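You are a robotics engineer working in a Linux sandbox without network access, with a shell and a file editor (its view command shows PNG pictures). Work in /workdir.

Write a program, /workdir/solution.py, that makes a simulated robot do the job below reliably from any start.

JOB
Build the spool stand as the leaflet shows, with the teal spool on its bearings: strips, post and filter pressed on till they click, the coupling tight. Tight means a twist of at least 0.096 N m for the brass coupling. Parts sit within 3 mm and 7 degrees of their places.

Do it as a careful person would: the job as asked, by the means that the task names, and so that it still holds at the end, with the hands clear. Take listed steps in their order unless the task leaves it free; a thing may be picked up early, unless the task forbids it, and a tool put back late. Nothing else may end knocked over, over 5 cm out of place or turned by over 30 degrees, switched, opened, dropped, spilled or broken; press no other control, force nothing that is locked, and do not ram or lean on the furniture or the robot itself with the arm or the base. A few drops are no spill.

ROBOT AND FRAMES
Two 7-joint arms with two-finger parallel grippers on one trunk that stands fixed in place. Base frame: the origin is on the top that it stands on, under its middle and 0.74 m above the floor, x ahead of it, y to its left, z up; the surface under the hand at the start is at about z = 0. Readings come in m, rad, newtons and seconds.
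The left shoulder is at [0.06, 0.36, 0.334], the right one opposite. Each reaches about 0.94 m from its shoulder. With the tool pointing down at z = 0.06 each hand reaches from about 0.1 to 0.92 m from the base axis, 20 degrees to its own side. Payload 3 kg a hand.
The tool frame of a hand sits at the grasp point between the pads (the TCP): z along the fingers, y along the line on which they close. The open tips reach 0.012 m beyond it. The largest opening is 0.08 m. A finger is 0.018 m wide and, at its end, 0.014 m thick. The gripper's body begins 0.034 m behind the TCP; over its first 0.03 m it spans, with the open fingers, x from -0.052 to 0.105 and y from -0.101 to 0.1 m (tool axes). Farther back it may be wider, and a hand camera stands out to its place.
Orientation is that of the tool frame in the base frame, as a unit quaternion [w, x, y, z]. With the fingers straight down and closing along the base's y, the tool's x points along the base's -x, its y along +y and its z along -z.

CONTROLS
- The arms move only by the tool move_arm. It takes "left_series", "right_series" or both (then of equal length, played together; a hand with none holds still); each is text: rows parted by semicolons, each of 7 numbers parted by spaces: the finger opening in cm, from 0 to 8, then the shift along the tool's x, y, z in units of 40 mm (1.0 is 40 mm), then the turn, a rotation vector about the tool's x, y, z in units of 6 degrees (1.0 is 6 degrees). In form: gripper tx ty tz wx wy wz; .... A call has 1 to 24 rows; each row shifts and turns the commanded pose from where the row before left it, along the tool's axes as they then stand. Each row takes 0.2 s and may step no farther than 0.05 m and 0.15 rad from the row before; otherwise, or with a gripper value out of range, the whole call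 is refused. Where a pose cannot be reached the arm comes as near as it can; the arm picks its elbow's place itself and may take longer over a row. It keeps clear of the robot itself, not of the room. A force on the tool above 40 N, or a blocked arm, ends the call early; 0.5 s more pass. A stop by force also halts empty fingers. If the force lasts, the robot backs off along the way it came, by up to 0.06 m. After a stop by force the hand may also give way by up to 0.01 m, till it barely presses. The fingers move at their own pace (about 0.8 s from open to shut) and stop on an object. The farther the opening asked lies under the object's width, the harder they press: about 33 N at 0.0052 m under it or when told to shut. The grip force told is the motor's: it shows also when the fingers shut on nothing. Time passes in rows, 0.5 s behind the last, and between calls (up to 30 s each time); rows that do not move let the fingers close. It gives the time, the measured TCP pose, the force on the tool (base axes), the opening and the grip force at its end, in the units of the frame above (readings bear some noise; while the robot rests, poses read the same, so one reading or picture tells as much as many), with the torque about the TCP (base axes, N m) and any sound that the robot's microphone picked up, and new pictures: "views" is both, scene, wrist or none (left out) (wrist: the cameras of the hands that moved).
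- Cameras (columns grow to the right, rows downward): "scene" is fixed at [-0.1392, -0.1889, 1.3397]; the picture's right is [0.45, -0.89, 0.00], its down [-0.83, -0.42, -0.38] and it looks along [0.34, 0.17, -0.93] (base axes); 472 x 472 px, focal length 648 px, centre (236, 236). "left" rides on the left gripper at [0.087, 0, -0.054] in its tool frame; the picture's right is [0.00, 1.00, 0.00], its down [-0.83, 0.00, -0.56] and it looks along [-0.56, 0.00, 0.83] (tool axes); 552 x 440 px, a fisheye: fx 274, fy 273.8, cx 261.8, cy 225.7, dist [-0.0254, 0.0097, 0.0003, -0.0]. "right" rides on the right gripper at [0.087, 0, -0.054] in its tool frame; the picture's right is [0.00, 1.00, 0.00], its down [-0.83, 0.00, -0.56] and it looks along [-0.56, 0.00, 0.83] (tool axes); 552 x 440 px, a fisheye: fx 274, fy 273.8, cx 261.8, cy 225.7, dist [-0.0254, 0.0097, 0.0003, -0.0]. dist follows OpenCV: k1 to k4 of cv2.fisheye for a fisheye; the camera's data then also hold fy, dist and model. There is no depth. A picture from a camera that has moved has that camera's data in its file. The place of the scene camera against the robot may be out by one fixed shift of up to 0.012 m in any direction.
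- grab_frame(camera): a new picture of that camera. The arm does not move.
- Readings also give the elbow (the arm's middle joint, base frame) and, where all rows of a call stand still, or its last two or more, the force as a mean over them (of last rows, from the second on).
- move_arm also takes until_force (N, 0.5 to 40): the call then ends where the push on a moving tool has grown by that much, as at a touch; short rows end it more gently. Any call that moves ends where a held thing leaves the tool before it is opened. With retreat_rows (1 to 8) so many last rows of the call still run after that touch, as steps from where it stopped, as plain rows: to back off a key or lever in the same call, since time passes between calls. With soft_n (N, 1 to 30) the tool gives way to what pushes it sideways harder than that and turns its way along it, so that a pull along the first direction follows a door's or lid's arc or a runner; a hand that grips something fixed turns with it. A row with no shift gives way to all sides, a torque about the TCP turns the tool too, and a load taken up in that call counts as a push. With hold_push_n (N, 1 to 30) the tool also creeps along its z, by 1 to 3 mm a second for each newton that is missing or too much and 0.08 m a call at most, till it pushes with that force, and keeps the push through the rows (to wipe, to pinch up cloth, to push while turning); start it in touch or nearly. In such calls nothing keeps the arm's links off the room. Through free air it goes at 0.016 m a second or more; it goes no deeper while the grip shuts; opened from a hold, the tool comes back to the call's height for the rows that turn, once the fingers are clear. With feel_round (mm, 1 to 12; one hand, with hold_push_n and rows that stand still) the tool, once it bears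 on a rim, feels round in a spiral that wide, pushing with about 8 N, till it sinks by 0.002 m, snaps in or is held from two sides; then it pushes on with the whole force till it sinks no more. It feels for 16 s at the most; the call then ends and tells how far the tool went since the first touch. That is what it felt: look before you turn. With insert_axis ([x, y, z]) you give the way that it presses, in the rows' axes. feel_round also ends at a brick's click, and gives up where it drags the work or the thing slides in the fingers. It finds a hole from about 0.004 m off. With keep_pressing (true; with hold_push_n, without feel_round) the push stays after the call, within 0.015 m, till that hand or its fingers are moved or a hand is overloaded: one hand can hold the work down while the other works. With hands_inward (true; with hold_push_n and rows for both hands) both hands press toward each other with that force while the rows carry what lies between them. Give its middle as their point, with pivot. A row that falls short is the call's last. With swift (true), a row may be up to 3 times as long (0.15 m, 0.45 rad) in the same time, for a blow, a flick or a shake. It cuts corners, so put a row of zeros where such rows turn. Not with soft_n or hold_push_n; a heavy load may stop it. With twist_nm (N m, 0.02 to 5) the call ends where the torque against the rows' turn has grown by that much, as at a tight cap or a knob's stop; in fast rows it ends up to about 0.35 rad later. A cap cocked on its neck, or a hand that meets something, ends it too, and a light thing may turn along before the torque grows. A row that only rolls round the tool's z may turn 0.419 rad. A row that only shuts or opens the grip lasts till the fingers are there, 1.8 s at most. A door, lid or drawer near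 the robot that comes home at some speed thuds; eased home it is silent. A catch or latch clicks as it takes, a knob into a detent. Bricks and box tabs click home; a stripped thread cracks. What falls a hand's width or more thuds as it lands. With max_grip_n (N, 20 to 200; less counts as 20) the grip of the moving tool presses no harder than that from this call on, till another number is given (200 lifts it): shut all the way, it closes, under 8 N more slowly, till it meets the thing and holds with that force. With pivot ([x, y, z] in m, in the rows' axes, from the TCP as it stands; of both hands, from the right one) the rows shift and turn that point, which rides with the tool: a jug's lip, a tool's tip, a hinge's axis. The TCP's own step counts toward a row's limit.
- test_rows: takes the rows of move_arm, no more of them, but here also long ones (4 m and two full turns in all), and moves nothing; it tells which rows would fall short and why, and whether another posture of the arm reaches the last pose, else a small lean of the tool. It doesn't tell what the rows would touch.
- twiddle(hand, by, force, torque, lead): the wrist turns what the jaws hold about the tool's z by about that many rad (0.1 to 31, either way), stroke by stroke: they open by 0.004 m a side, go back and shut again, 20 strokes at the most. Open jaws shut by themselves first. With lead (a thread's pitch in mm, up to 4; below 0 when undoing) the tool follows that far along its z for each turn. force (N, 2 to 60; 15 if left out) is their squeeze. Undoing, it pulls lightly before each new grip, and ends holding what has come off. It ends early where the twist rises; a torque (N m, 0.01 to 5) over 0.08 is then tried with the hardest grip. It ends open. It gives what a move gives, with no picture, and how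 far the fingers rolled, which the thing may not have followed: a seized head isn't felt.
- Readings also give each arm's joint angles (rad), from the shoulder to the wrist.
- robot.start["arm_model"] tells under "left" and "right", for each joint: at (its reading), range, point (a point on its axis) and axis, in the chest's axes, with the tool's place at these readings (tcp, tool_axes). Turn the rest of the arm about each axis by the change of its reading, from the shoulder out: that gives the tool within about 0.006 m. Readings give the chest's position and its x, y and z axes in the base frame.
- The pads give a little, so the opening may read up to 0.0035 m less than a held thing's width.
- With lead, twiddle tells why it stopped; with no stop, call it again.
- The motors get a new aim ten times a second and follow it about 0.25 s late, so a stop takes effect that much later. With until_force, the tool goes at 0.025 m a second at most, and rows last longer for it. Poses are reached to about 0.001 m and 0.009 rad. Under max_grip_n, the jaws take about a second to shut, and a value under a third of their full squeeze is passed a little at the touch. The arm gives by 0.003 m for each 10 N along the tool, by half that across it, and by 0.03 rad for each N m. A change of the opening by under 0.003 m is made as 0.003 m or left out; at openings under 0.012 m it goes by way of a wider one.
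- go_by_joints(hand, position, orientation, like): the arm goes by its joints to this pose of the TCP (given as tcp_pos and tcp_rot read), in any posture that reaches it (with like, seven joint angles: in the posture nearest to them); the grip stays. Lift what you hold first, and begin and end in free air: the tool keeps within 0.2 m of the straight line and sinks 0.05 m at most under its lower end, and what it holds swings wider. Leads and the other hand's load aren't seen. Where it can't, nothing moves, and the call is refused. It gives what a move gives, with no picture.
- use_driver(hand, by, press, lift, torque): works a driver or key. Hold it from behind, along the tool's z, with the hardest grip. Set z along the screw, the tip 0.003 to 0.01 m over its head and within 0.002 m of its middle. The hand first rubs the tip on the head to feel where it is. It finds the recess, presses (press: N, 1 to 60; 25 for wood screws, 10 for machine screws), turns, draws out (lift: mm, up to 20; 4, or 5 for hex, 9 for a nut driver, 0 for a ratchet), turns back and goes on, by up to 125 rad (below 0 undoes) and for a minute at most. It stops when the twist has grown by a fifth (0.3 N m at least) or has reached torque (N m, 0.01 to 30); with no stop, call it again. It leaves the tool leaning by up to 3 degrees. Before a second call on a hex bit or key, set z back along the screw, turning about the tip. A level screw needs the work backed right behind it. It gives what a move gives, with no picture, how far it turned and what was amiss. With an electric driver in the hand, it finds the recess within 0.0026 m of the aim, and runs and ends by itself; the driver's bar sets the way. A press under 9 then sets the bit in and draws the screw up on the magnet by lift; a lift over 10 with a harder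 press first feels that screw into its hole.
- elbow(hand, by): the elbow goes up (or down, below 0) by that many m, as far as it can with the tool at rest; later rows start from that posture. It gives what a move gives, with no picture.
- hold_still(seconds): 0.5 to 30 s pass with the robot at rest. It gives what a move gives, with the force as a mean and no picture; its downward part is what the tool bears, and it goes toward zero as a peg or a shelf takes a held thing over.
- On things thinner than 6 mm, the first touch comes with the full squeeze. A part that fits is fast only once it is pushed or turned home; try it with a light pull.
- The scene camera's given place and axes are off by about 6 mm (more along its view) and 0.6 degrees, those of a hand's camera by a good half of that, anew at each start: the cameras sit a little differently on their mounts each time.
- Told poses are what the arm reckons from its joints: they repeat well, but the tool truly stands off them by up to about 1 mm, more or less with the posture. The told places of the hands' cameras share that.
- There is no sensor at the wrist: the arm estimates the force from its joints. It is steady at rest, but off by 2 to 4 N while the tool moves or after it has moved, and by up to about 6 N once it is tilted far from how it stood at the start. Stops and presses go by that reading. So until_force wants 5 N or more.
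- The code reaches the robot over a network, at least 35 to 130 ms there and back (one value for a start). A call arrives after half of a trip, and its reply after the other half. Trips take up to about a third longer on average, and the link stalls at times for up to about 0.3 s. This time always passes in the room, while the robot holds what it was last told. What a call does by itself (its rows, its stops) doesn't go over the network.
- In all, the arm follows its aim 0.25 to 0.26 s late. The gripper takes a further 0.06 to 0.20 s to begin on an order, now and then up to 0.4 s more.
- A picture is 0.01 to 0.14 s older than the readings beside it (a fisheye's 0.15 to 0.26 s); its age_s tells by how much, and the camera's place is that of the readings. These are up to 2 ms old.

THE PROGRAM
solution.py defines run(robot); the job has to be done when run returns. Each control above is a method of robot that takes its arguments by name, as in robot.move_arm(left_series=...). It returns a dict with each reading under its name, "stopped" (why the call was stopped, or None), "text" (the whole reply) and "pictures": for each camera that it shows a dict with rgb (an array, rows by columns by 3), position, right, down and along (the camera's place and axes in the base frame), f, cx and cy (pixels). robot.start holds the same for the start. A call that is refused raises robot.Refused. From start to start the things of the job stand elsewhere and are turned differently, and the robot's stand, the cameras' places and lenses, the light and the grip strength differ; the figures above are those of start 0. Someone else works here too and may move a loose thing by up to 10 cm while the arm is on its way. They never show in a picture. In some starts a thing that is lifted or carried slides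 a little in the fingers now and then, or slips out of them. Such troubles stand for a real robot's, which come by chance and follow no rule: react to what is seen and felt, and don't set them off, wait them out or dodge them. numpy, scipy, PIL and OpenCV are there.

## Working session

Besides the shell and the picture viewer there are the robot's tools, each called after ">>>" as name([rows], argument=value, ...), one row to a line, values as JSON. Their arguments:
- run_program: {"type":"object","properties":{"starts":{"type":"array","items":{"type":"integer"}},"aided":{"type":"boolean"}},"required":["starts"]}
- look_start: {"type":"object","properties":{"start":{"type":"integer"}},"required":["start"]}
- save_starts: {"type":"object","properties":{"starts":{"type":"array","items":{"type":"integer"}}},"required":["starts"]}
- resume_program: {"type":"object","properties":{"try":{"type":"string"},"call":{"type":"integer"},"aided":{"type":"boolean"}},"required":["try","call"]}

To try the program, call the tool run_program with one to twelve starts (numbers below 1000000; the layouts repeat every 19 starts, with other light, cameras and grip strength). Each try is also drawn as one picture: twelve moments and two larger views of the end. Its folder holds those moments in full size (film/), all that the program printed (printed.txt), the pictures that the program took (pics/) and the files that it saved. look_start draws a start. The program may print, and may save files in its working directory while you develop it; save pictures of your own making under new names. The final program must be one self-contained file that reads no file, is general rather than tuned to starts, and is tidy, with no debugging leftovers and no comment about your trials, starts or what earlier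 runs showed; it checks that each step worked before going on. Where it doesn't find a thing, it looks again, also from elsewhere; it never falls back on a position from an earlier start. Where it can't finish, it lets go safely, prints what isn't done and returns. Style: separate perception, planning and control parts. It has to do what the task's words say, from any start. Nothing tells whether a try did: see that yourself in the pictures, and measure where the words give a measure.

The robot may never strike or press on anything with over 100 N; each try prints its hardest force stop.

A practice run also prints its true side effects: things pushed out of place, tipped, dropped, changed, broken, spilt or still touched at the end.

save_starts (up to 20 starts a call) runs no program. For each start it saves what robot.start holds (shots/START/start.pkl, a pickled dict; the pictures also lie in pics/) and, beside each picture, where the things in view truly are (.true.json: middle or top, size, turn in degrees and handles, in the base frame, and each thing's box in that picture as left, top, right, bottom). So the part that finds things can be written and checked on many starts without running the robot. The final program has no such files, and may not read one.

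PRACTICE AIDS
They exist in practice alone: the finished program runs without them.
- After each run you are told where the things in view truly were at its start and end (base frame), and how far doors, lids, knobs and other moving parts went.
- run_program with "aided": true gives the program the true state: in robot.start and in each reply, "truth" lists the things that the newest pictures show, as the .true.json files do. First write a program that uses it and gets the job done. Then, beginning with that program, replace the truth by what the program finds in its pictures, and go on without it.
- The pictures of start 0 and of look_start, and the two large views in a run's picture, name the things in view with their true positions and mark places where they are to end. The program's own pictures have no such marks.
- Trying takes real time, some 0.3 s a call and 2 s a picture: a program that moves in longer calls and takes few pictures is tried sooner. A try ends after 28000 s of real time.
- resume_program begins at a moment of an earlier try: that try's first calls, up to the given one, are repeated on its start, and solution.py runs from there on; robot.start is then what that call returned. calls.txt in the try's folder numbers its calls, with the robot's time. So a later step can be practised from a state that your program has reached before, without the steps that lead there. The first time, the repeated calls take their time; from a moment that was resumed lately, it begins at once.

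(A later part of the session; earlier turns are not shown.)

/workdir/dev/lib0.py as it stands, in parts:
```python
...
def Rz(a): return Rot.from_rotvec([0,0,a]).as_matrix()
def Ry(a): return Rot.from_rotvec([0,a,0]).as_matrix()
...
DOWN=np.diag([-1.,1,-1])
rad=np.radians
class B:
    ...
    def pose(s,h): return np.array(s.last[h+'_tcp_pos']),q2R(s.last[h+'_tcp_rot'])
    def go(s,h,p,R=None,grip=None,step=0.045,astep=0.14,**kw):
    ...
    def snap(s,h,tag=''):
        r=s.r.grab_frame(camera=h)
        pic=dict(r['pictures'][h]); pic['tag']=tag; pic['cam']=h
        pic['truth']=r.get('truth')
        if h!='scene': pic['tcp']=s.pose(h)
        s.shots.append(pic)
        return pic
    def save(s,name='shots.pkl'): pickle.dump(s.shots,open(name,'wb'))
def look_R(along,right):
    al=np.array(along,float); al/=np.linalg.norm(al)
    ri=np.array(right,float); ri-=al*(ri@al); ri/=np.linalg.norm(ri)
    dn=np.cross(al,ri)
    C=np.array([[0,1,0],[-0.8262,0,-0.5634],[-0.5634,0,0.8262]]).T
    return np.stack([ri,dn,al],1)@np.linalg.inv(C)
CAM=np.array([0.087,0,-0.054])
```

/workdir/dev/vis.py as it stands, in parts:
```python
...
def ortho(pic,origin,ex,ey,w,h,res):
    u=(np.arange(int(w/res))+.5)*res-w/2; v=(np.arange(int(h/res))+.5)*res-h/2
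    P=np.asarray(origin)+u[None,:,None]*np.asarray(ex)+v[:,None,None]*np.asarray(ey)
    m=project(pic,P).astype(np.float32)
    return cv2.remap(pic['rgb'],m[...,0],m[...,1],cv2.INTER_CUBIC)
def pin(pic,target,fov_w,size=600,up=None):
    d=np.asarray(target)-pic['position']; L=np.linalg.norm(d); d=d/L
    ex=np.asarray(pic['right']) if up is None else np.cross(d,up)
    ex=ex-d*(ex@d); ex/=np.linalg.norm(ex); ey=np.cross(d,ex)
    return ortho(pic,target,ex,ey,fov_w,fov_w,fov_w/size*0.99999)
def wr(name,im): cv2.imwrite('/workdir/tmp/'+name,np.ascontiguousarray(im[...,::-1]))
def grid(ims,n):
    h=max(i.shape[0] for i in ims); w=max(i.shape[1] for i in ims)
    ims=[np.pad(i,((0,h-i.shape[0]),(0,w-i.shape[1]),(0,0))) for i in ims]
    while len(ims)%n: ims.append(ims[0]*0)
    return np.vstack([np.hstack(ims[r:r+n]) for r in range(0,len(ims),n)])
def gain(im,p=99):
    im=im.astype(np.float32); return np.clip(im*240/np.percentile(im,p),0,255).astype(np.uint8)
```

>>> run_program(starts=[3], aided=true)

```text
start 3: the program ran to its end; ended at 51 s after 43 calls; force stops 0; side effects: none; picture: runs/004_start3/film.png
truly, at the start (base frame, m): white stand base middle [0.329, -0.006, 0.007], turned 87.0 degrees; blue side frame middle [0.478, 0.307, 0.012], turned 112.0 degrees; blue side frame middle [0.364, 0.135, 0.012], turned -92.0 degrees; ball bearing middle [0.174, -0.125, 0.015], turned -103.0 degrees; ball bearing middle [0.215, -0.134, 0.015], turned -103.0 degrees; ball bearing middle [0.256, -0.144, 0.015], turned -103.0 degrees; ball bearing middle [0.297, -0.153, 0.015], turned -103.0 degrees; teal filament spool middle [0.353, -0.26, 0.084], turned -12.0 degrees; yellow cover strip middle [0.428, 0.135, 0.005], turned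 -93.0 degrees; yellow cover strip middle [0.477, 0.153, 0.005], turned -91.0 degrees; blue guide post middle [0.266, 0.341, 0.01], turned 96.0 degrees; brass coupling middle [0.238, 0.272, 0.009], turned -83.0 degrees; pink dust filter middle [0.29, 0.191, 0.011], turned -32.0 degrees; leaflet middle [0.617, -0.002, 0.133], turned -91.0 degrees; blue radio module middle [0.425, -0.395, 0.007], turned -90.0 degrees; grey spool chock middle [0.353, -0.26, 0.011], turned -102.0 degrees
truly, at the end (base frame, m): white stand base middle [0.329, -0.006, 0.007], turned 87.0 degrees; blue side frame middle [0.478, 0.307, 0.012], turned 112.0 degrees; blue side frame middle [0.364, 0.135, 0.012], turned -92.0 degrees; ball bearing middle [0.174, -0.125, 0.015], turned -103.0 degrees; ball bearing middle [0.215, -0.134, 0.015], turned -103.0 degrees; ball bearing middle [0.256, -0.144, 0.015], turned -103.0 degrees; ball bearing middle [0.297, -0.153, 0.015], turned -103.0 degrees; teal filament spool middle [0.364, -0.274, 0.085], turned -14.0 degrees; yellow cover strip middle [0.428, 0.135, 0.005], turned -93.0 degrees; yellow cover strip middle [0.477, 0.153, 0.005], turned -91.0 degrees; pink dust filter middle [0.29, 0.191, 0.011], turned -32.0 degrees; grey spool chock middle [0.366, -0.266, 0.011], turned -104.0 degrees; grey bearing holder middle [0.236, -0.139, 0.008], turned -103.0 degrees; purple motor driver middle [0.315, -0.395, 0.011], turned -90.0 degrees; green motor driver middle [0.315, -0.45, 0.011], turned -90.0 degrees; purple motor driver middle [0.365, -0.45, 0.011], turned -90.0 degrees
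.211, 2.524, -0.335, 0.86, -0.005]
filter [0.283 0.18  0.064]
left err [-0.2 -0.3 -0.2] [ 0.05  0.12 -0.16] [-0.3, -1.2, 1.2] [2.018, 0.134, -1.075, 2.976, 0.948, 0.161, -2.091]
coup [0.225 0.27  0.064]
left err [ 31.  -48.8  -0.4] [ 0.48 -0.32 26.94] [-1.1, 0.9, 2.0] [2.557, 0.494, -1.436, 3.033, 1.513, 0.497, -2.861]
coup [0.238 0.231 0.026]
left err [-0.2  0.8 -0.5] [-0.38 -0.09  0.14] [1.5, -0.5, 2.9] [2.534, 0.969, -1.072, 2.847, 1.056, 0.866, -1.292]
coup [0.256 0.274 0.062]
left err [-0.5 -7.4 -5.2] [  4.44  -3.44 -13.71] [2.1, 1.2, 1.4] [2.499, 1.045, -1.368, 3.03, 1.567, 1.114, -0.569]
post [0.284 0.343 0.062]
left err [-25.6 -71.8  -5.4] [  4.27  -3.1  -12.8 ] [1.2, -2.1, 1.5] [2.475, 1.03, -1.368, 3.032, 1.571, 1.093, -0.578]
filter [0.297 0.202 0.064]
left err [ 0.4  0.9 -0.5] [ 0.19 -0.34  0.51] [0.9, 0.8, 1.9] [2.489, 1.038, -1.363, 2.909, 1.628, 1.004, 0.677]
post [0.273 0.3   0.036]
left err [0.2 0.3 0.5] [ 0.43 -0.1  -0.45] [0.6, 0.3, 2.2] [2.253, 0.897, -1.082, 2.908, 0.998, 0.731, -1.361]
base [ 0.329 -0.041  0.09 ]
left err [ 2.3  0.6 -0.2] [-0.07 -0.35  0.49] [0.2, 1.3, 0.5] [2.065, 0.902, -1.054, 2.018, 0.468, 1.236, -0.859]
base [ 0.36  -0.051  0.04 ]
left err [-0.2 -0.  -0.3] [-0.14  0.16 -0.38] [-0.5, 0.3, 4.7] [1.89, 0.974, -0.911, 1.911, 0.468, 1.168, -0.86]
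base [ 0.26  -0.041  0.04 ]
left err [ 0.1 -0.6 -0.2] [0.46 0.09 0.14] [-0.2, 1.7, 2.0] [2.077, 0.822, -0.876, 2.114, 0.436, 1.103, -0.696]
base [0.3   0.002 0.101]
left err [-0.2  0.3 -0.3] [-0.26  0.32  0.4 ] [0.2, -0.5, -0.1] [2.154, 0.358, -1.07, 2.56, 0.574, 0.545, -0.976]
left err [ 0.  -0.3  1.5] [ 0.11  0.   -0.11] [-0.4, 0.2, 1.0] [2.353, 0.946, -2.262, 2.681, 0.712, 1.272, -0.424]
right err [-0.2  0.2  0.1] [-0.23  0.   -0.11] [-0.6, 0.0, -0.6] [0.243, -0.805, 0.435, 2.672, 0.321, 1.244, 0.449]
holder [ 0.277 -0.139  0.174]
right err [0.3 0.6 0.4] [ 0.12 -0.15  0.4 ] [1.0, 1.0, -0.1] [0.209, -0.147, 0.412, 2.66, 0.421, 1.169, 0.319]
holder [ 0.23  -0.138  0.044]
right err [ 0.6 -0.1 -0.1] [-0.27  0.38 -0.29] [-0.1, 0.8, 2.8] [0.257, 0.206, 0.456, 2.8, 0.665, 0.637, 0.318]
right err [ 0.6 -2.2  0.2] [ 0.57 -0.23  0.11] [0.5, 0.3, 0.5] [0.248, -0.808, 0.419, 2.679, 0.328, 1.239, 0.435]
spool [ 0.394 -0.269  0.266]
right err [ 0.1 -1.1 -0.7] [-0.09 -0.09 -0.05] [0.7, 2.0, 0.8] [-0.002, -0.173, 0.148, 2.416, 0.22, 1.473, 0.262]
spool [ 0.319 -0.202  0.299]
right err [ 0.3  0.3 -0. ] [ 0.28  0.42 -0.05] [0.0, -0.3, -1.1] [0.04, -0.846, 0.457, 2.824, 0.447, 1.155, 1.211]
```

```bash
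cd /workdir && python3 -c "
import sys; sys.path.insert(0,'dev')
from vis import *
S=pickle.load(open('runs/004_start3/shots.pkl','rb'))
print(len(S))
T={'frame':([0.364,0.135,0.01],0.15),'filter':([0.29,0.191,0.011],0.06),'coup':([0.238,0.272,0.009],0.06),'post':([0.266,0.341,0.01],0.11)}
ims=[gain(pin(s,*T[s['tag']],size=470)) for s in S[:11]]
wr('a.png',grid(ims,4))
wr('b.png',grid([gain(s['rgb']) for s in S[11:]],3))
"
```

```text
19
```

View /workdir/tmp/a.png

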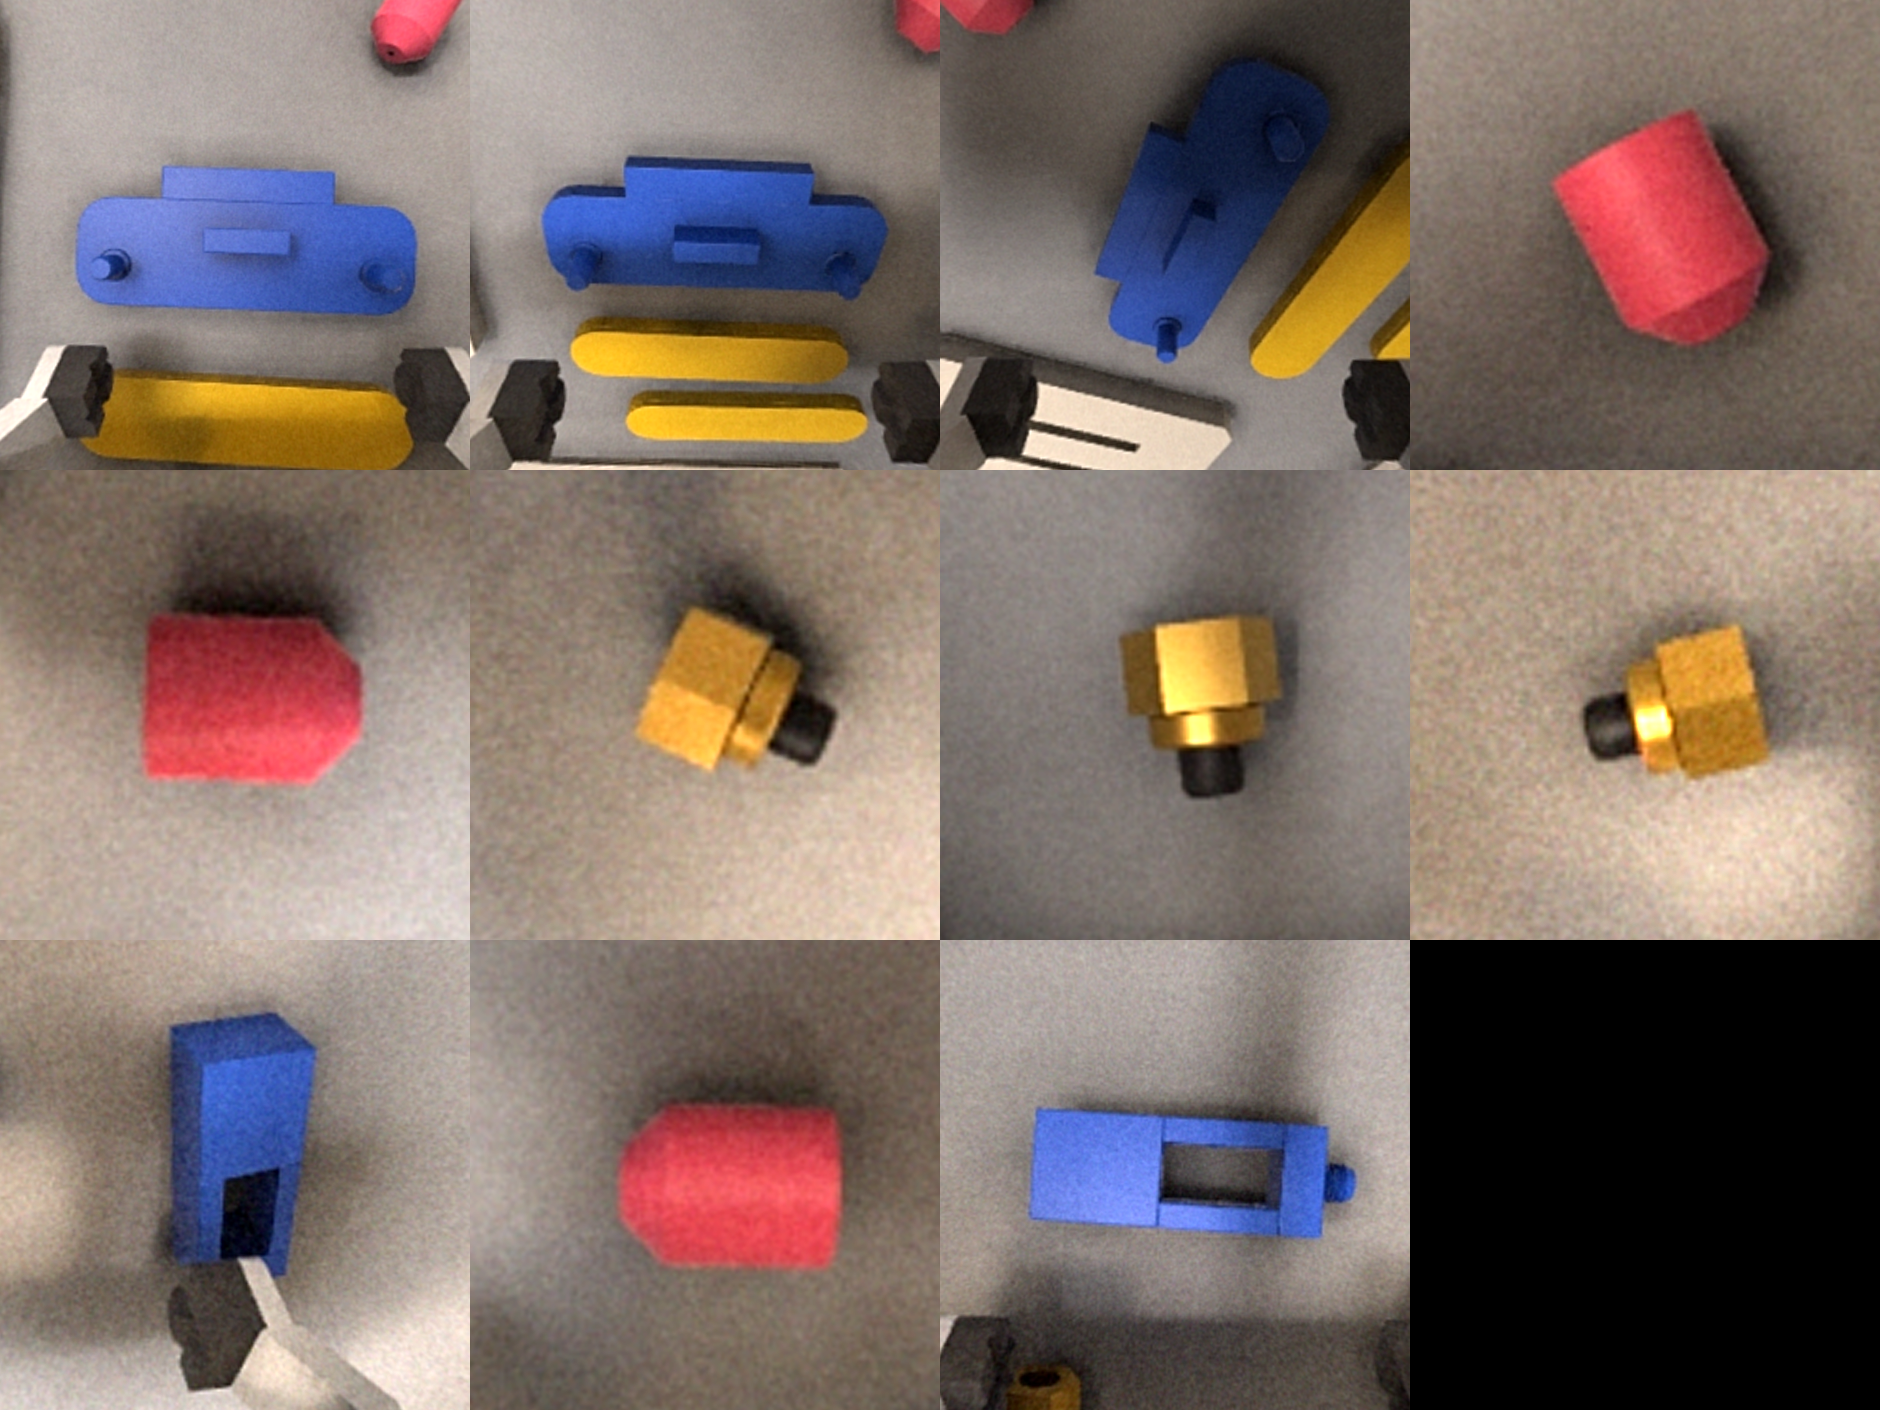

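View /workdir/tmp/b.png

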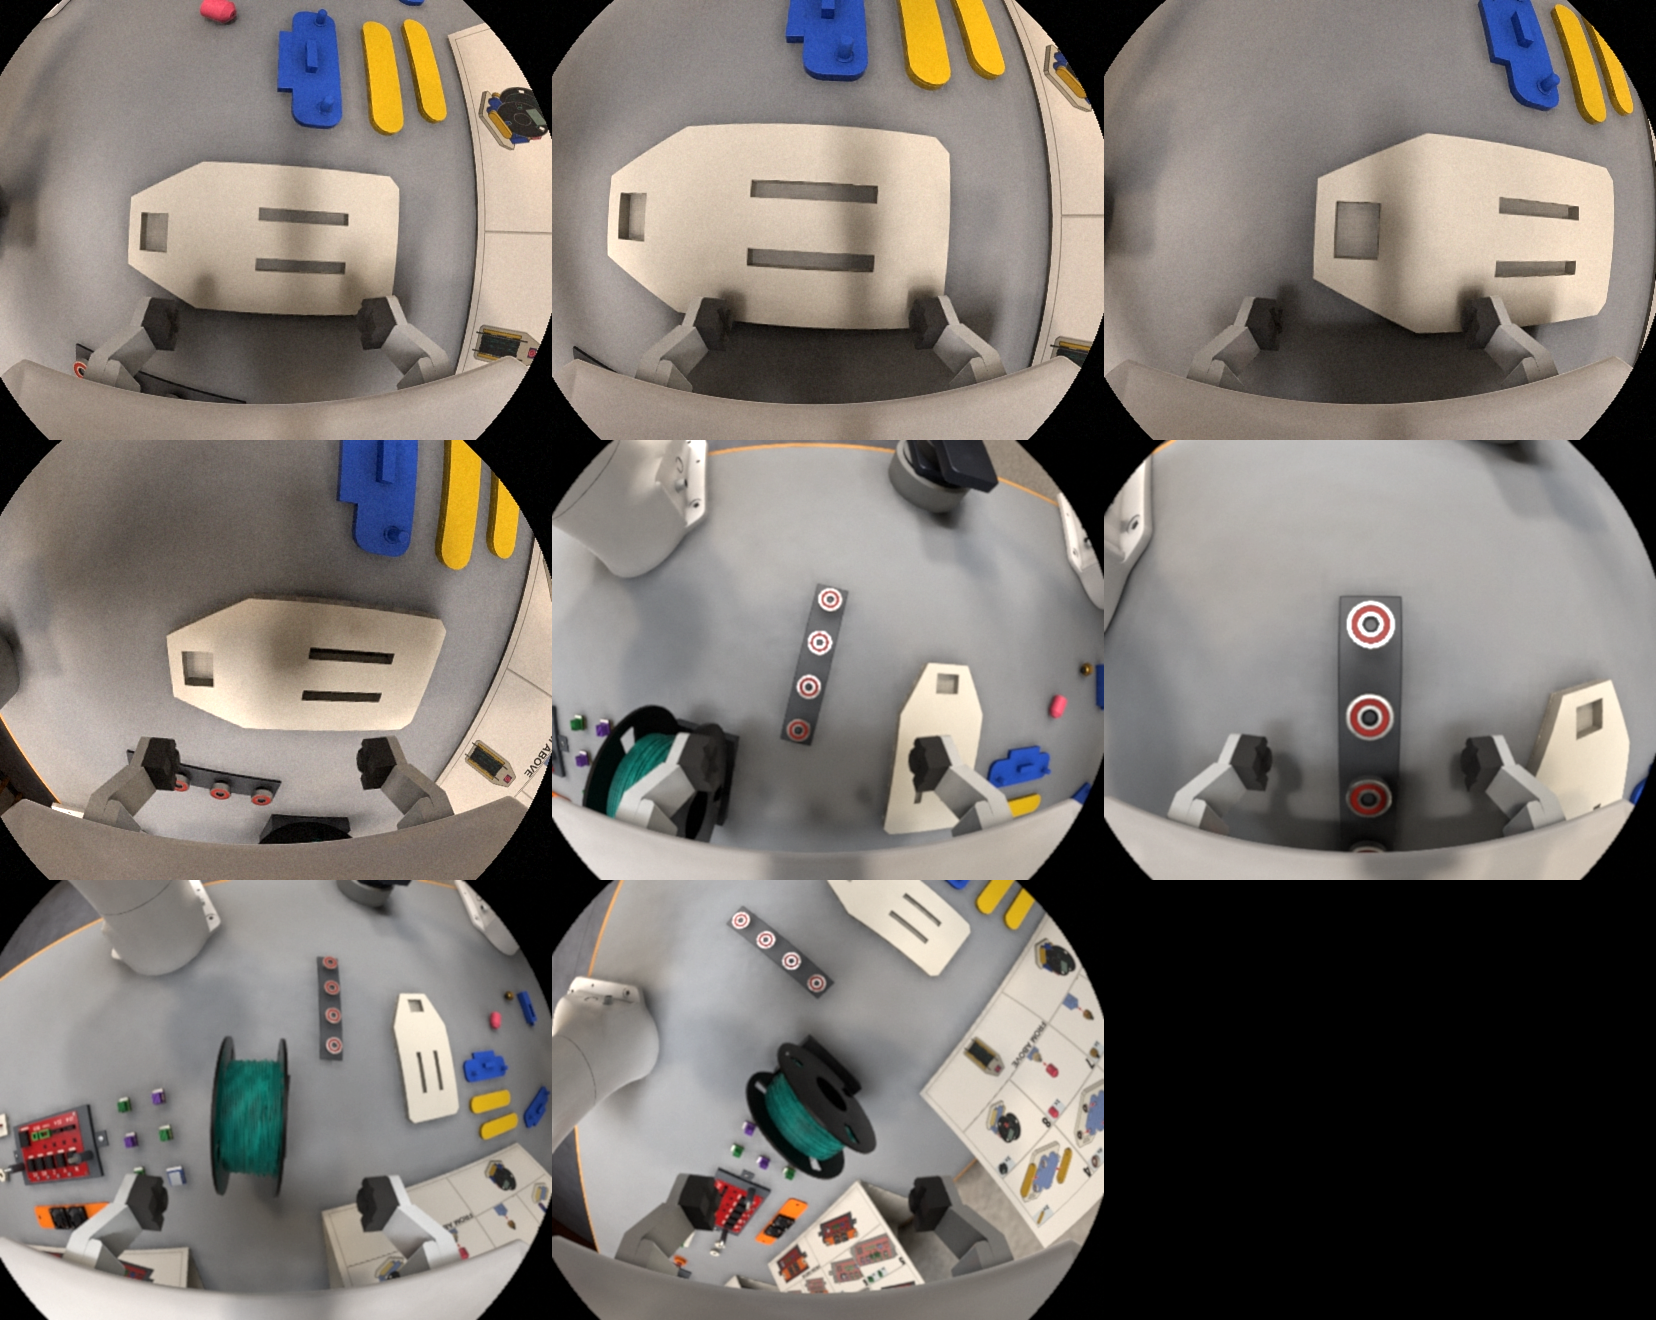

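View /workdir/runs/004_start3/film.png

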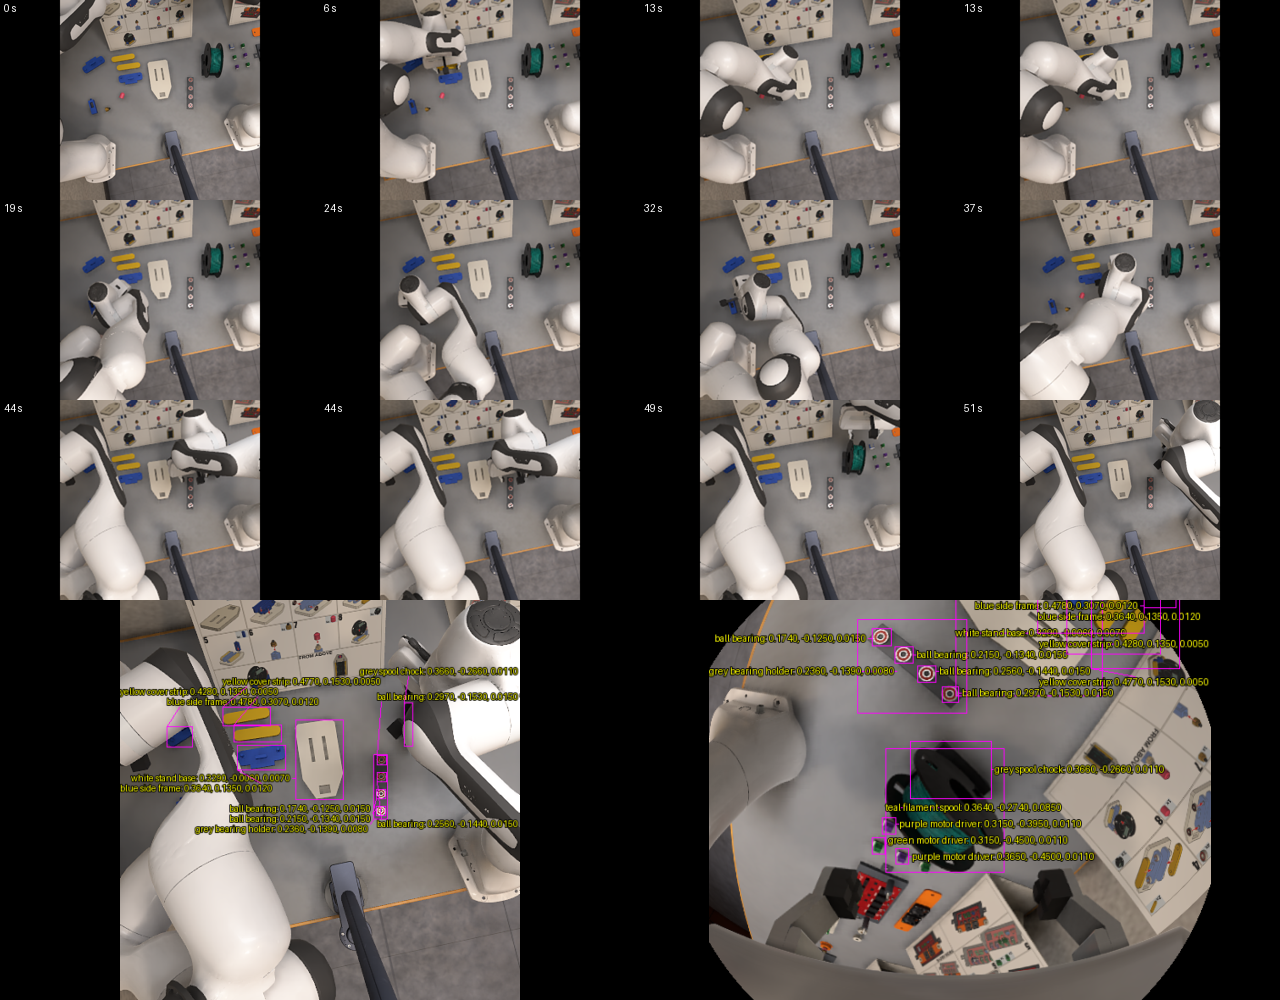

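```bash
cd /workdir && cat dev/lib0.py > solution.py; cat >> solution.py <<'EOF'
def run(robot):
    b=B(robot)
    # photograph the right hand
    b.go('left',[0.40,0.30,0.35],DOWN)
    b.go('right',[0.38,-0.03,0.25],Rz(rad(90))@DOWN,grip=0.02)
    def view(h,cam,al,ri,tag):
        R=Rot.from_matrix(look_R(al,ri)).as_matrix()
        b.go(h,np.array(cam)-R@CAM,R)
        p=b.snap(h,tag); p['other']=b.pose('right')
    view('left',[0.38,0.22,0.30],[0,-1,-0.2],[1,0,0],'x')
    b.go('right',[0.38,-0.06,0.25],DOWN,grip=0.02)
    view('left',[0.38,0.22,0.30],[0,-1,-0.2],[1,0,0],'y')
    view('left',[0.38,0.22,0.22],[0,-1,0.0],[1,0,0],'y')
    b.go('right',[0.38,0.04,0.25],Rz(rad(90))@DOWN,grip=0.02)
    view('left',[0.38,0.17,0.25],[0,-1,0.0],[1,0,0],'x')
    b.go('right',[0.38,-0.3,0.35],DOWN)
    b.go('left',[0.45,0.40,0.35],DOWN)
    b.go('left',[0.56,0.46,0.2],DOWN,grip=0.02)
    def probe(R,z0,tag):
        p,_=b.pose('left')
        b.go('left',[0.56,0.46,z0+0.02],R)
        b.go('left',[0.56,0.46,z0],R)
        b.go('left',[0.56,0.46,-0.01],R,step=0.006,until_force=6)
        p,R1=b.pose('left')
        print('PROBE',tag,np.round(p,4),np.round(R1[2],3),b.last['left_wrist_force'],b.last['left_ft_torque'],b.last['stopped'])
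        b.go('left',[0.56,0.46,z0+0.02],R)
    for a in (0,15,25,30,35,45,55):
        probe(Ry(rad(-a))@DOWN,0.03+a*0.0012,f'camdown{a}')
    b.go('left',[0.56,0.46,0.2],DOWN)
    b.go('left',[0.56,0.46,0.2],Rz(rad(-90))@DOWN)
    b.go('left',[0.56,0.46,0.2],Rz(rad(-179))@DOWN)
    for a in (30,45,52,60,70,80):
        probe(Ry(rad(-a))@Rz(rad(-179))@DOWN,0.03+a*0.0008,f'camup{a}')
    b.save()
EOF
```

```text
(no output)
```

>>> run_program(starts=[18])

```text
start 18: the program ran to its end; ended at 92 s after 70 calls; force stops 13, the hardest at 43 N; side effects: none; picture: runs/005_start18/film.png
truly, at the start (base frame, m): white stand base middle [0.37, -0.053, 0.007], turned -92.0 degrees; blue side frame middle [0.182, 0.065, 0.012], turned 106.0 degrees; blue side frame middle [0.359, 0.179, 0.012], turned 83.0 degrees; ball bearing middle [0.368, -0.167, 0.015], turned -85.0 degrees; ball bearing middle [0.41, -0.163, 0.015], turned -85.0 degrees; ball bearing middle [0.452, -0.159, 0.015], turned -85.0 degrees; ball bearing middle [0.494, -0.155, 0.015], turned -85.0 degrees; teal filament spool middle [0.432, -0.3, 0.084], turned 12.0 degrees; yellow cover strip middle [0.436, 0.198, 0.005], turned -91.0 degrees; yellow cover strip middle [0.484, 0.119, 0.005], turned -87.0 degrees; blue guide post middle [0.351, 0.3, 0.01], turned -11.0 degrees; brass coupling middle [0.491, 0.304, 0.009], turned 77.0 degrees; pink dust filter middle [0.327, 0.053, 0.011], turned -67.0 degrees; grey spool chock middle [0.432, -0.3, 0.011], turned -78.0 degrees; blue radio module middle [0.425, -0.395, 0.007], turned -90.0 degrees; green motor driver middle [0.365, -0.395, 0.011], turned -90.0 degrees
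truly, at the end (base frame, m): white stand base middle [0.37, -0.053, 0.007], turned -92.0 degrees; blue side frame middle [0.182, 0.065, 0.012], turned 106.0 degrees; blue side frame middle [0.359, 0.179, 0.012], turned 83.0 degrees; ball bearing middle [0.368, -0.167, 0.015], turned -85.0 degrees; ball bearing middle [0.41, -0.163, 0.015], turned -85.0 degrees; ball bearing middle [0.452, -0.159, 0.015], turned -85.0 degrees; ball bearing middle [0.494, -0.155, 0.015], turned -85.0 degrees; teal filament spool middle [0.432, -0.3, 0.084], turned 12.0 degrees; yellow cover strip middle [0.436, 0.198, 0.005], turned -91.0 degrees; yellow cover strip middle [0.484, 0.119, 0.005], turned -87.0 degrees; blue guide post middle [0.351, 0.3, 0.01], turned -11.0 degrees; brass coupling middle [0.491, 0.304, 0.009], turned 77.0 degrees; pink dust filter middle [0.327, 0.053, 0.011], turned -67.0 degrees; grey spool chock middle [0.432, -0.3, 0.011], turned -78.0 degrees; green motor driver middle [0.365, -0.395, 0.011], turned -90.0 degrees; purple motor driver middle [0.315, -0.395, 0.011], turned -90.0 degrees
0.503, 0.351, 0.319, 2.307, -2.519, 0.065, -0.496]
stopped stopped in row 2 (left hand): the arm was blocked; the commanded pose is now the measured one
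left err [ -9.2 -70.2  -7.5] [-9.64 36.58 17.26] [-0.5, 0.5, 0.0] [-0.524, 0.351, 0.346, 2.311, -2.55, 0.08, -0.473]
stopped stopped in row 2 (left hand): the arm was blocked (forearm on something outside); the commanded pose is now the measured one
left err [ -9.  -71.   12.9] [-9.53 36.38 16.9 ] [-0.3, 0.9, 0.1] [-0.531, 0.351, 0.356, 2.313, -2.564, 0.086, -0.464]
stopped stopped in row 2 (left hand): the arm was blocked (forearm on something outside); the commanded pose is now the measured one
left err [ -8.5 -72.2 109.5] [-9.32 36.06 16.6 ] [-2.0, 1.0, -0.8] [-0.536, 0.349, 0.365, 2.314, -2.574, 0.091, -0.457]
PROBE camup70 [0.5515 0.3878 0.0995] [ 0.528  0.138 -0.838] [-2.0, 1.0, -0.8] [-0.02, -0.33, -0.11] stopped in row 2 (left hand): the arm was blocked (forearm on something outside); the commanded pose is now the measured one
stopped stopped in row 2 (left hand): the arm was blocked (forearm on something outside); the commanded pose is now the measured one
left err [ -9.1 -73.2  -6.2] [-9.09 36.07 16.48] [-0.7, 0.7, -0.4] [-0.539, 0.349, 0.37, 2.316, -2.578, 0.093, -0.456]
stopped stopped in row 2 (left hand): the arm was blocked (forearm on something outside); the commanded pose is now the measured one
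left err [ -9.  -73.6 -14.1] [-10.76  45.74  15.83] [-0.3, 0.3, -0.7] [-0.541, 0.349, 0.374, 2.316, -2.581, 0.094, -0.452]
stopped stopped in row 2 (left hand): the arm was blocked (forearm on something outside); the commanded pose is now the measured one
left err [ -9.  -74.2   6. ] [-10.62  45.6   15.66] [-1.4, -0.2, 0.1] [-0.545, 0.347, 0.379, 2.318, -2.588, 0.098, -0.447]
stopped stopped in row 2 (left hand): the arm was blocked (forearm on something outside); the commanded pose is now the measured one
left err [ -7.9 -75.2 110.5] [-10.37  44.93  15.36] [-1.6, 0.0, -0.4] [-0.553, 0.346, 0.394, 2.321, -2.608, 0.112, -0.431]
PROBE camup80 [0.5521 0.3848 0.1005] [ 0.545  0.139 -0.827] [-1.6, 0.0, -0.4] [-0.11, -0.1, -0.2] stopped in row 2 (left hand): the arm was blocked (forearm on something outside); the commanded pose is now the measured one
stopped stopped in row 2 (left hand): the arm was blocked (forearm on something outside); the commanded pose is now the measured one
left err [ -8.3 -76.3 -13. ] [-10.12  44.72  15.25] [-0.7, -0.3, -0.3] [-0.559, 0.346, 0.405, 2.325, -2.616, 0.117, -0.424]
```

```bash
cd /workdir && grep -n PROBE runs/005_start18/printed.txt | cut -c1-220; sed -n 1,12p runs/005_start18/printed.txt; sed -n 48,66p runs/005_start18/printed.txt | cut -c1-170; python3 -c "
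import sys; sys.path.insert(0,'dev')
from vis import *
S=pickle.load(open('runs/005_start18/shots.pkl','rb'))
ims=[]
for k,s in enumerate(S):
    p,R=s['other']
    w=0.36 if k<3 else 0.09
    ex=R[:,1] if s['tag']=='y' and 0 else np.array([1.,0,0])
    im=ortho(s,p+np.array([0,0,0.1 if k<3 else 0.02]),ex,[0,0,-1],w,w,w/720)
    im=gain(im)
    for g in range(-20,21):
        st=20 if k<3 else 80
        c=360+g*st
        if 0<=c<720:
            im[:,c]=im[:,c]*0.7+np.array([0,70,0]); 
        c=(560 if k<3 else 520)+g*st
        if 0<=c<720: im[c,:]=im[c,:]*0.7+(np.array([0,70,0]) if g else np.array([70,0,0]))
    ims.append(im)
wr('a.png',grid(ims,2))
"
```

```text
23:PROBE camdown0 [0.5516 0.4505 0.1602] [ 0.002  0.01  -1.   ] [0.9, -1.9, -1.4] [0.08, 0.07, -0.06] stopped in row 6 (left hand): the force on the tool changed by as much as was asked; the commanded pose now lies on th
32:PROBE camdown15 [0.5571 0.4511 0.1107] [-0.11   0.026 -0.994] [-0.9, -0.6, 0.9] [0.07, -0.09, 0.16] stopped in row 5 (left hand): the force on the tool passed its limit at 40 N (the readings are from after the stop); 
41:PROBE camdown25 [0.5625 0.4514 0.057 ] [-0.375  0.033 -0.927] [-0.3, -0.7, 0.5] [0.1, 0.04, -0.05] stopped in row 5 (left hand): the force on the tool changed by as much as was asked; the commanded pose now lies on th
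50:PROBE camdown30 [0.5635 0.4108 0.0596] [-0.455  0.014 -0.89 ] [-1.7, -0.1, -1.5] [0.04, -0.15, -0.03] stopped in row 4 (left hand): the arm was blocked (forearm on something outside); the commanded pose is now the mea
59:PROBE camdown35 [0.5639 0.4146 0.0745] [-0.505  0.014 -0.863] [-2.1, 0.4, -0.2] [-0.2, -0.15, -0.2] stopped in row 2 (left hand): the arm was blocked (forearm on something outside); the commanded pose is now the measu
68:PROBE camdown45 [0.5652 0.3992 0.0776] [-0.522  0.017 -0.853] [-1.1, 0.4, -1.2] [-0.06, -0.15, -0.08] stopped in row 2 (left hand): the arm was blocked (forearm on something outside); the commanded pose is now the mea
74:PROBE camdown55 [0.5654 0.4017 0.0885] [-0.587  0.015 -0.809] [-1.8, -0.5, -0.4] [-0.13, -0.22, -0.1] None
88:PROBE camup30 [0.5573 0.4409 0.1075] [ 0.363  0.142 -0.921] [-0.3, 0.2, -1.4] [-0.03, -0.02, -0.12] stopped in row 2 (left hand): the arm was blocked; the commanded pose is now the measured one
97:PROBE camup45 [0.5547 0.43   0.1025] [ 0.366  0.145 -0.919] [0.6, 0.5, 1.1] [-0.1, 0.15, -0.07] stopped in row 2 (left hand): the arm was blocked; the commanded pose is now the measured one
106:PROBE camup52 [0.5561 0.4018 0.1008] [ 0.436  0.147 -0.888] [0.1, 0.8, -0.3] [-0.27, 0.08, -0.16] stopped in row 2 (left hand): the arm was blocked (forearm on something outside); the commanded pose is now the measur
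115:PROBE camup60 [0.5526 0.3856 0.0996] [ 0.479  0.146 -0.866] [-0.9, -0.4, 0.2] [-0.13, -0.2, -0.18] stopped in row 2 (left hand): the arm was blocked (forearm on something outside); the commanded pose is now the measu
124:PROBE camup70 [0.5515 0.3878 0.0995] [ 0.528  0.138 -0.838] [-2.0, 1.0, -0.8] [-0.02, -0.33, -0.11] stopped in row 2 (left hand): the arm was blocked (forearm on something outside); the commanded pose is now the meas
133:PROBE camup80 [0.5521 0.3848 0.1005] [ 0.545  0.139 -0.827] [-1.6, 0.0, -0.4] [-0.11, -0.1, -0.2] stopped in row 2 (left hand): the arm was blocked (forearm on something outside); the commanded pose is now the measur
left err [-0.4  0.2  0.3] [-0.34  0.34  0.11] [2.8, -0.1, -1.1] [0.213, -0.663, -0.035, 2.642, -0.019, 1.157, 0.194]
right err [-0.1  0.1  0.1] [ 0.08 -0.08  0.08] [0.5, -1.5, -0.7] [0.534, -0.154, 0.265, 2.47, 0.056, 0.822, -0.813]
stopped stopped in row 6 (left hand): the arm was blocked (forearm on something outside); the commanded pose is now the measured one
left err [ 14.  122.4  18.4] [ 23.49 -24.18  57.8 ] [0.3, -0.1, -0.5] [0.368, -0.745, -0.096, 2.775, 0.138, 0.918, -0.265]
right err [ 0.2 -0.7 -0.7] [ 0.11  0.11 -0.23] [-0.3, 0.3, -0.4] [0.368, -0.227, 0.384, 2.538, 0.117, 0.815, 0.668]
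stopped stopped in row 3 (left hand): the arm was blocked (forearm on something outside); the commanded pose is now the measured one
left err [ 12.7 109.4  16. ] [ 20.65 -21.71  51.28] [-0.4, 0.4, 0.8] [0.372, -0.747, -0.084, 2.798, 0.225, 0.873, -0.421]
stopped stopped in row 3 (left hand): the arm was blocked (forearm on something outside); the commanded pose is now the measured one
left err [11.8 92.2 67.2] [ 23.01 -28.62  43.72] [-0.5, -0.1, -1.0] [0.387, -0.745, -0.086, 2.838, 0.326, 0.796, -0.581]
right err [ 0.7  0.3 -0.8] [-0.08 -0.08  0.16] [-1.5, -0.6, -0.5] [0.508, 0.002, 0.389, 2.295, -0.005, 0.845, -0.675]
stopped stopped in row 3 (left hand): the arm was blocked (forearm on something outside); the commanded pose is now the measured one
left err [ 10.5 126.5  33.2] [ 20.69 -25.75  38.61] [0.3, 1.7, -0.1] [0.41, -0.735, -0.072, 2.859, 0.431, 0.74, -0.721]
stopped stopped in row 4 (left hand): the arm was blocked (forearm on something outside); the commanded pose is now the measured one
left err [  3.5 -49.2  69.6] [-0.2  -2.93 -2.08] [-1.7, -0.1, -1.5] [-0.393, 0.487, 0.311, 2.576, 0.197, -0.38, -0.389]
PROBE camdown30 [0.5635 0.4108 0.0596] [-0.455  0.014 -0.89 ] [-1.7, -0.1, -1.5] [0.04, -0.15, -0.03] stopped in row 4 (left hand): the arm was blocked (forearm on someth
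stopped stopped in row 2 (left hand): the arm was blocked (forearm on something outside); the commanded pose is now the measured one
left err [  2.7 -52.7 -18.2] [-0.48 -1.76 -2.24] [0.2, 2.2, -1.4] [-0.41, 0.468, 0.33, 2.595, 0.182, -0.396, -0.377]
stopped stopped in row 2 (left hand): the arm was blocked (forearm on something outside); the commanded pose is now the measured one
left err [  2.5 -45.  -18.5] [-0.44 -5.09 -1.78] [-0.7, -1.2, -1.0] [-0.463, 0.466, 0.354, 2.608, 0.141, -0.426, -0.361]
stopped stopped in row 2 (left hand): the arm was blocked (forearm on something outside); the commanded pose is now the measured one
left err [  2.1 -46.    1.7] [-0.59 -5.09 -1.86] [-1.0, 0.1, -0.3] [-0.464, 0.466, 0.356, 2.608, 0.138, -0.428, -0.361]
stopped stopped in row 2 (left hand): the arm was blocked (forearm on something outside); the commanded pose is now the measured one
left err [  3.9 -45.4  84.5] [-0.47 -4.62 -2.26] [-2.1, 0.4, -0.2] [-0.461, 0.469, 0.353, 2.606, 0.136, -0.436, -0.365]
PROBE camdown35 [0.5639 0.4146 0.0745] [-0.505  0.014 -0.863] [-2.1, 0.4, -0.2] [-0.2, -0.15, -0.2] stopped in row 2 (left hand): the arm was blocked (forearm on somethin
stopped stopped in row 2 (left hand): the arm was blocked (forearm on something outside); the commanded pose is now the measured one
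left err [  3.3 -47.  -17.9] [-0.61 -4.73 -2.33] [-0.9, 0.8, -0.2] [-0.463, 0.468, 0.356, 2.608, 0.133, -0.435, -0.363]
stopped stopped in row 2 (left hand): the arm was blocked (forearm on something outside); the commanded pose is now the measured one
left err [  3.9 -48.7 -28.6] [ -1.01 -14.37  -2.44] [-0.2, 1.6, -0.7] [-0.464, 0.468, 0.36, 2.609, 0.127, -0.44, -0.361]
stopped stopped in row 2 (left hand): the arm was blocked (forearm on something outside); the commanded pose is now the measured one
left err [  4.3 -49.5  -7.9] [ -1.05 -14.03  -2.55] [0.4, -0.1, -0.2] [-0.466, 0.468, 0.361, 2.609, 0.126, -0.443, -0.361]
stopped stopped in row 2 (left hand): the arm was blocked (forearm on something outside); the commanded pose is now the measured one
```

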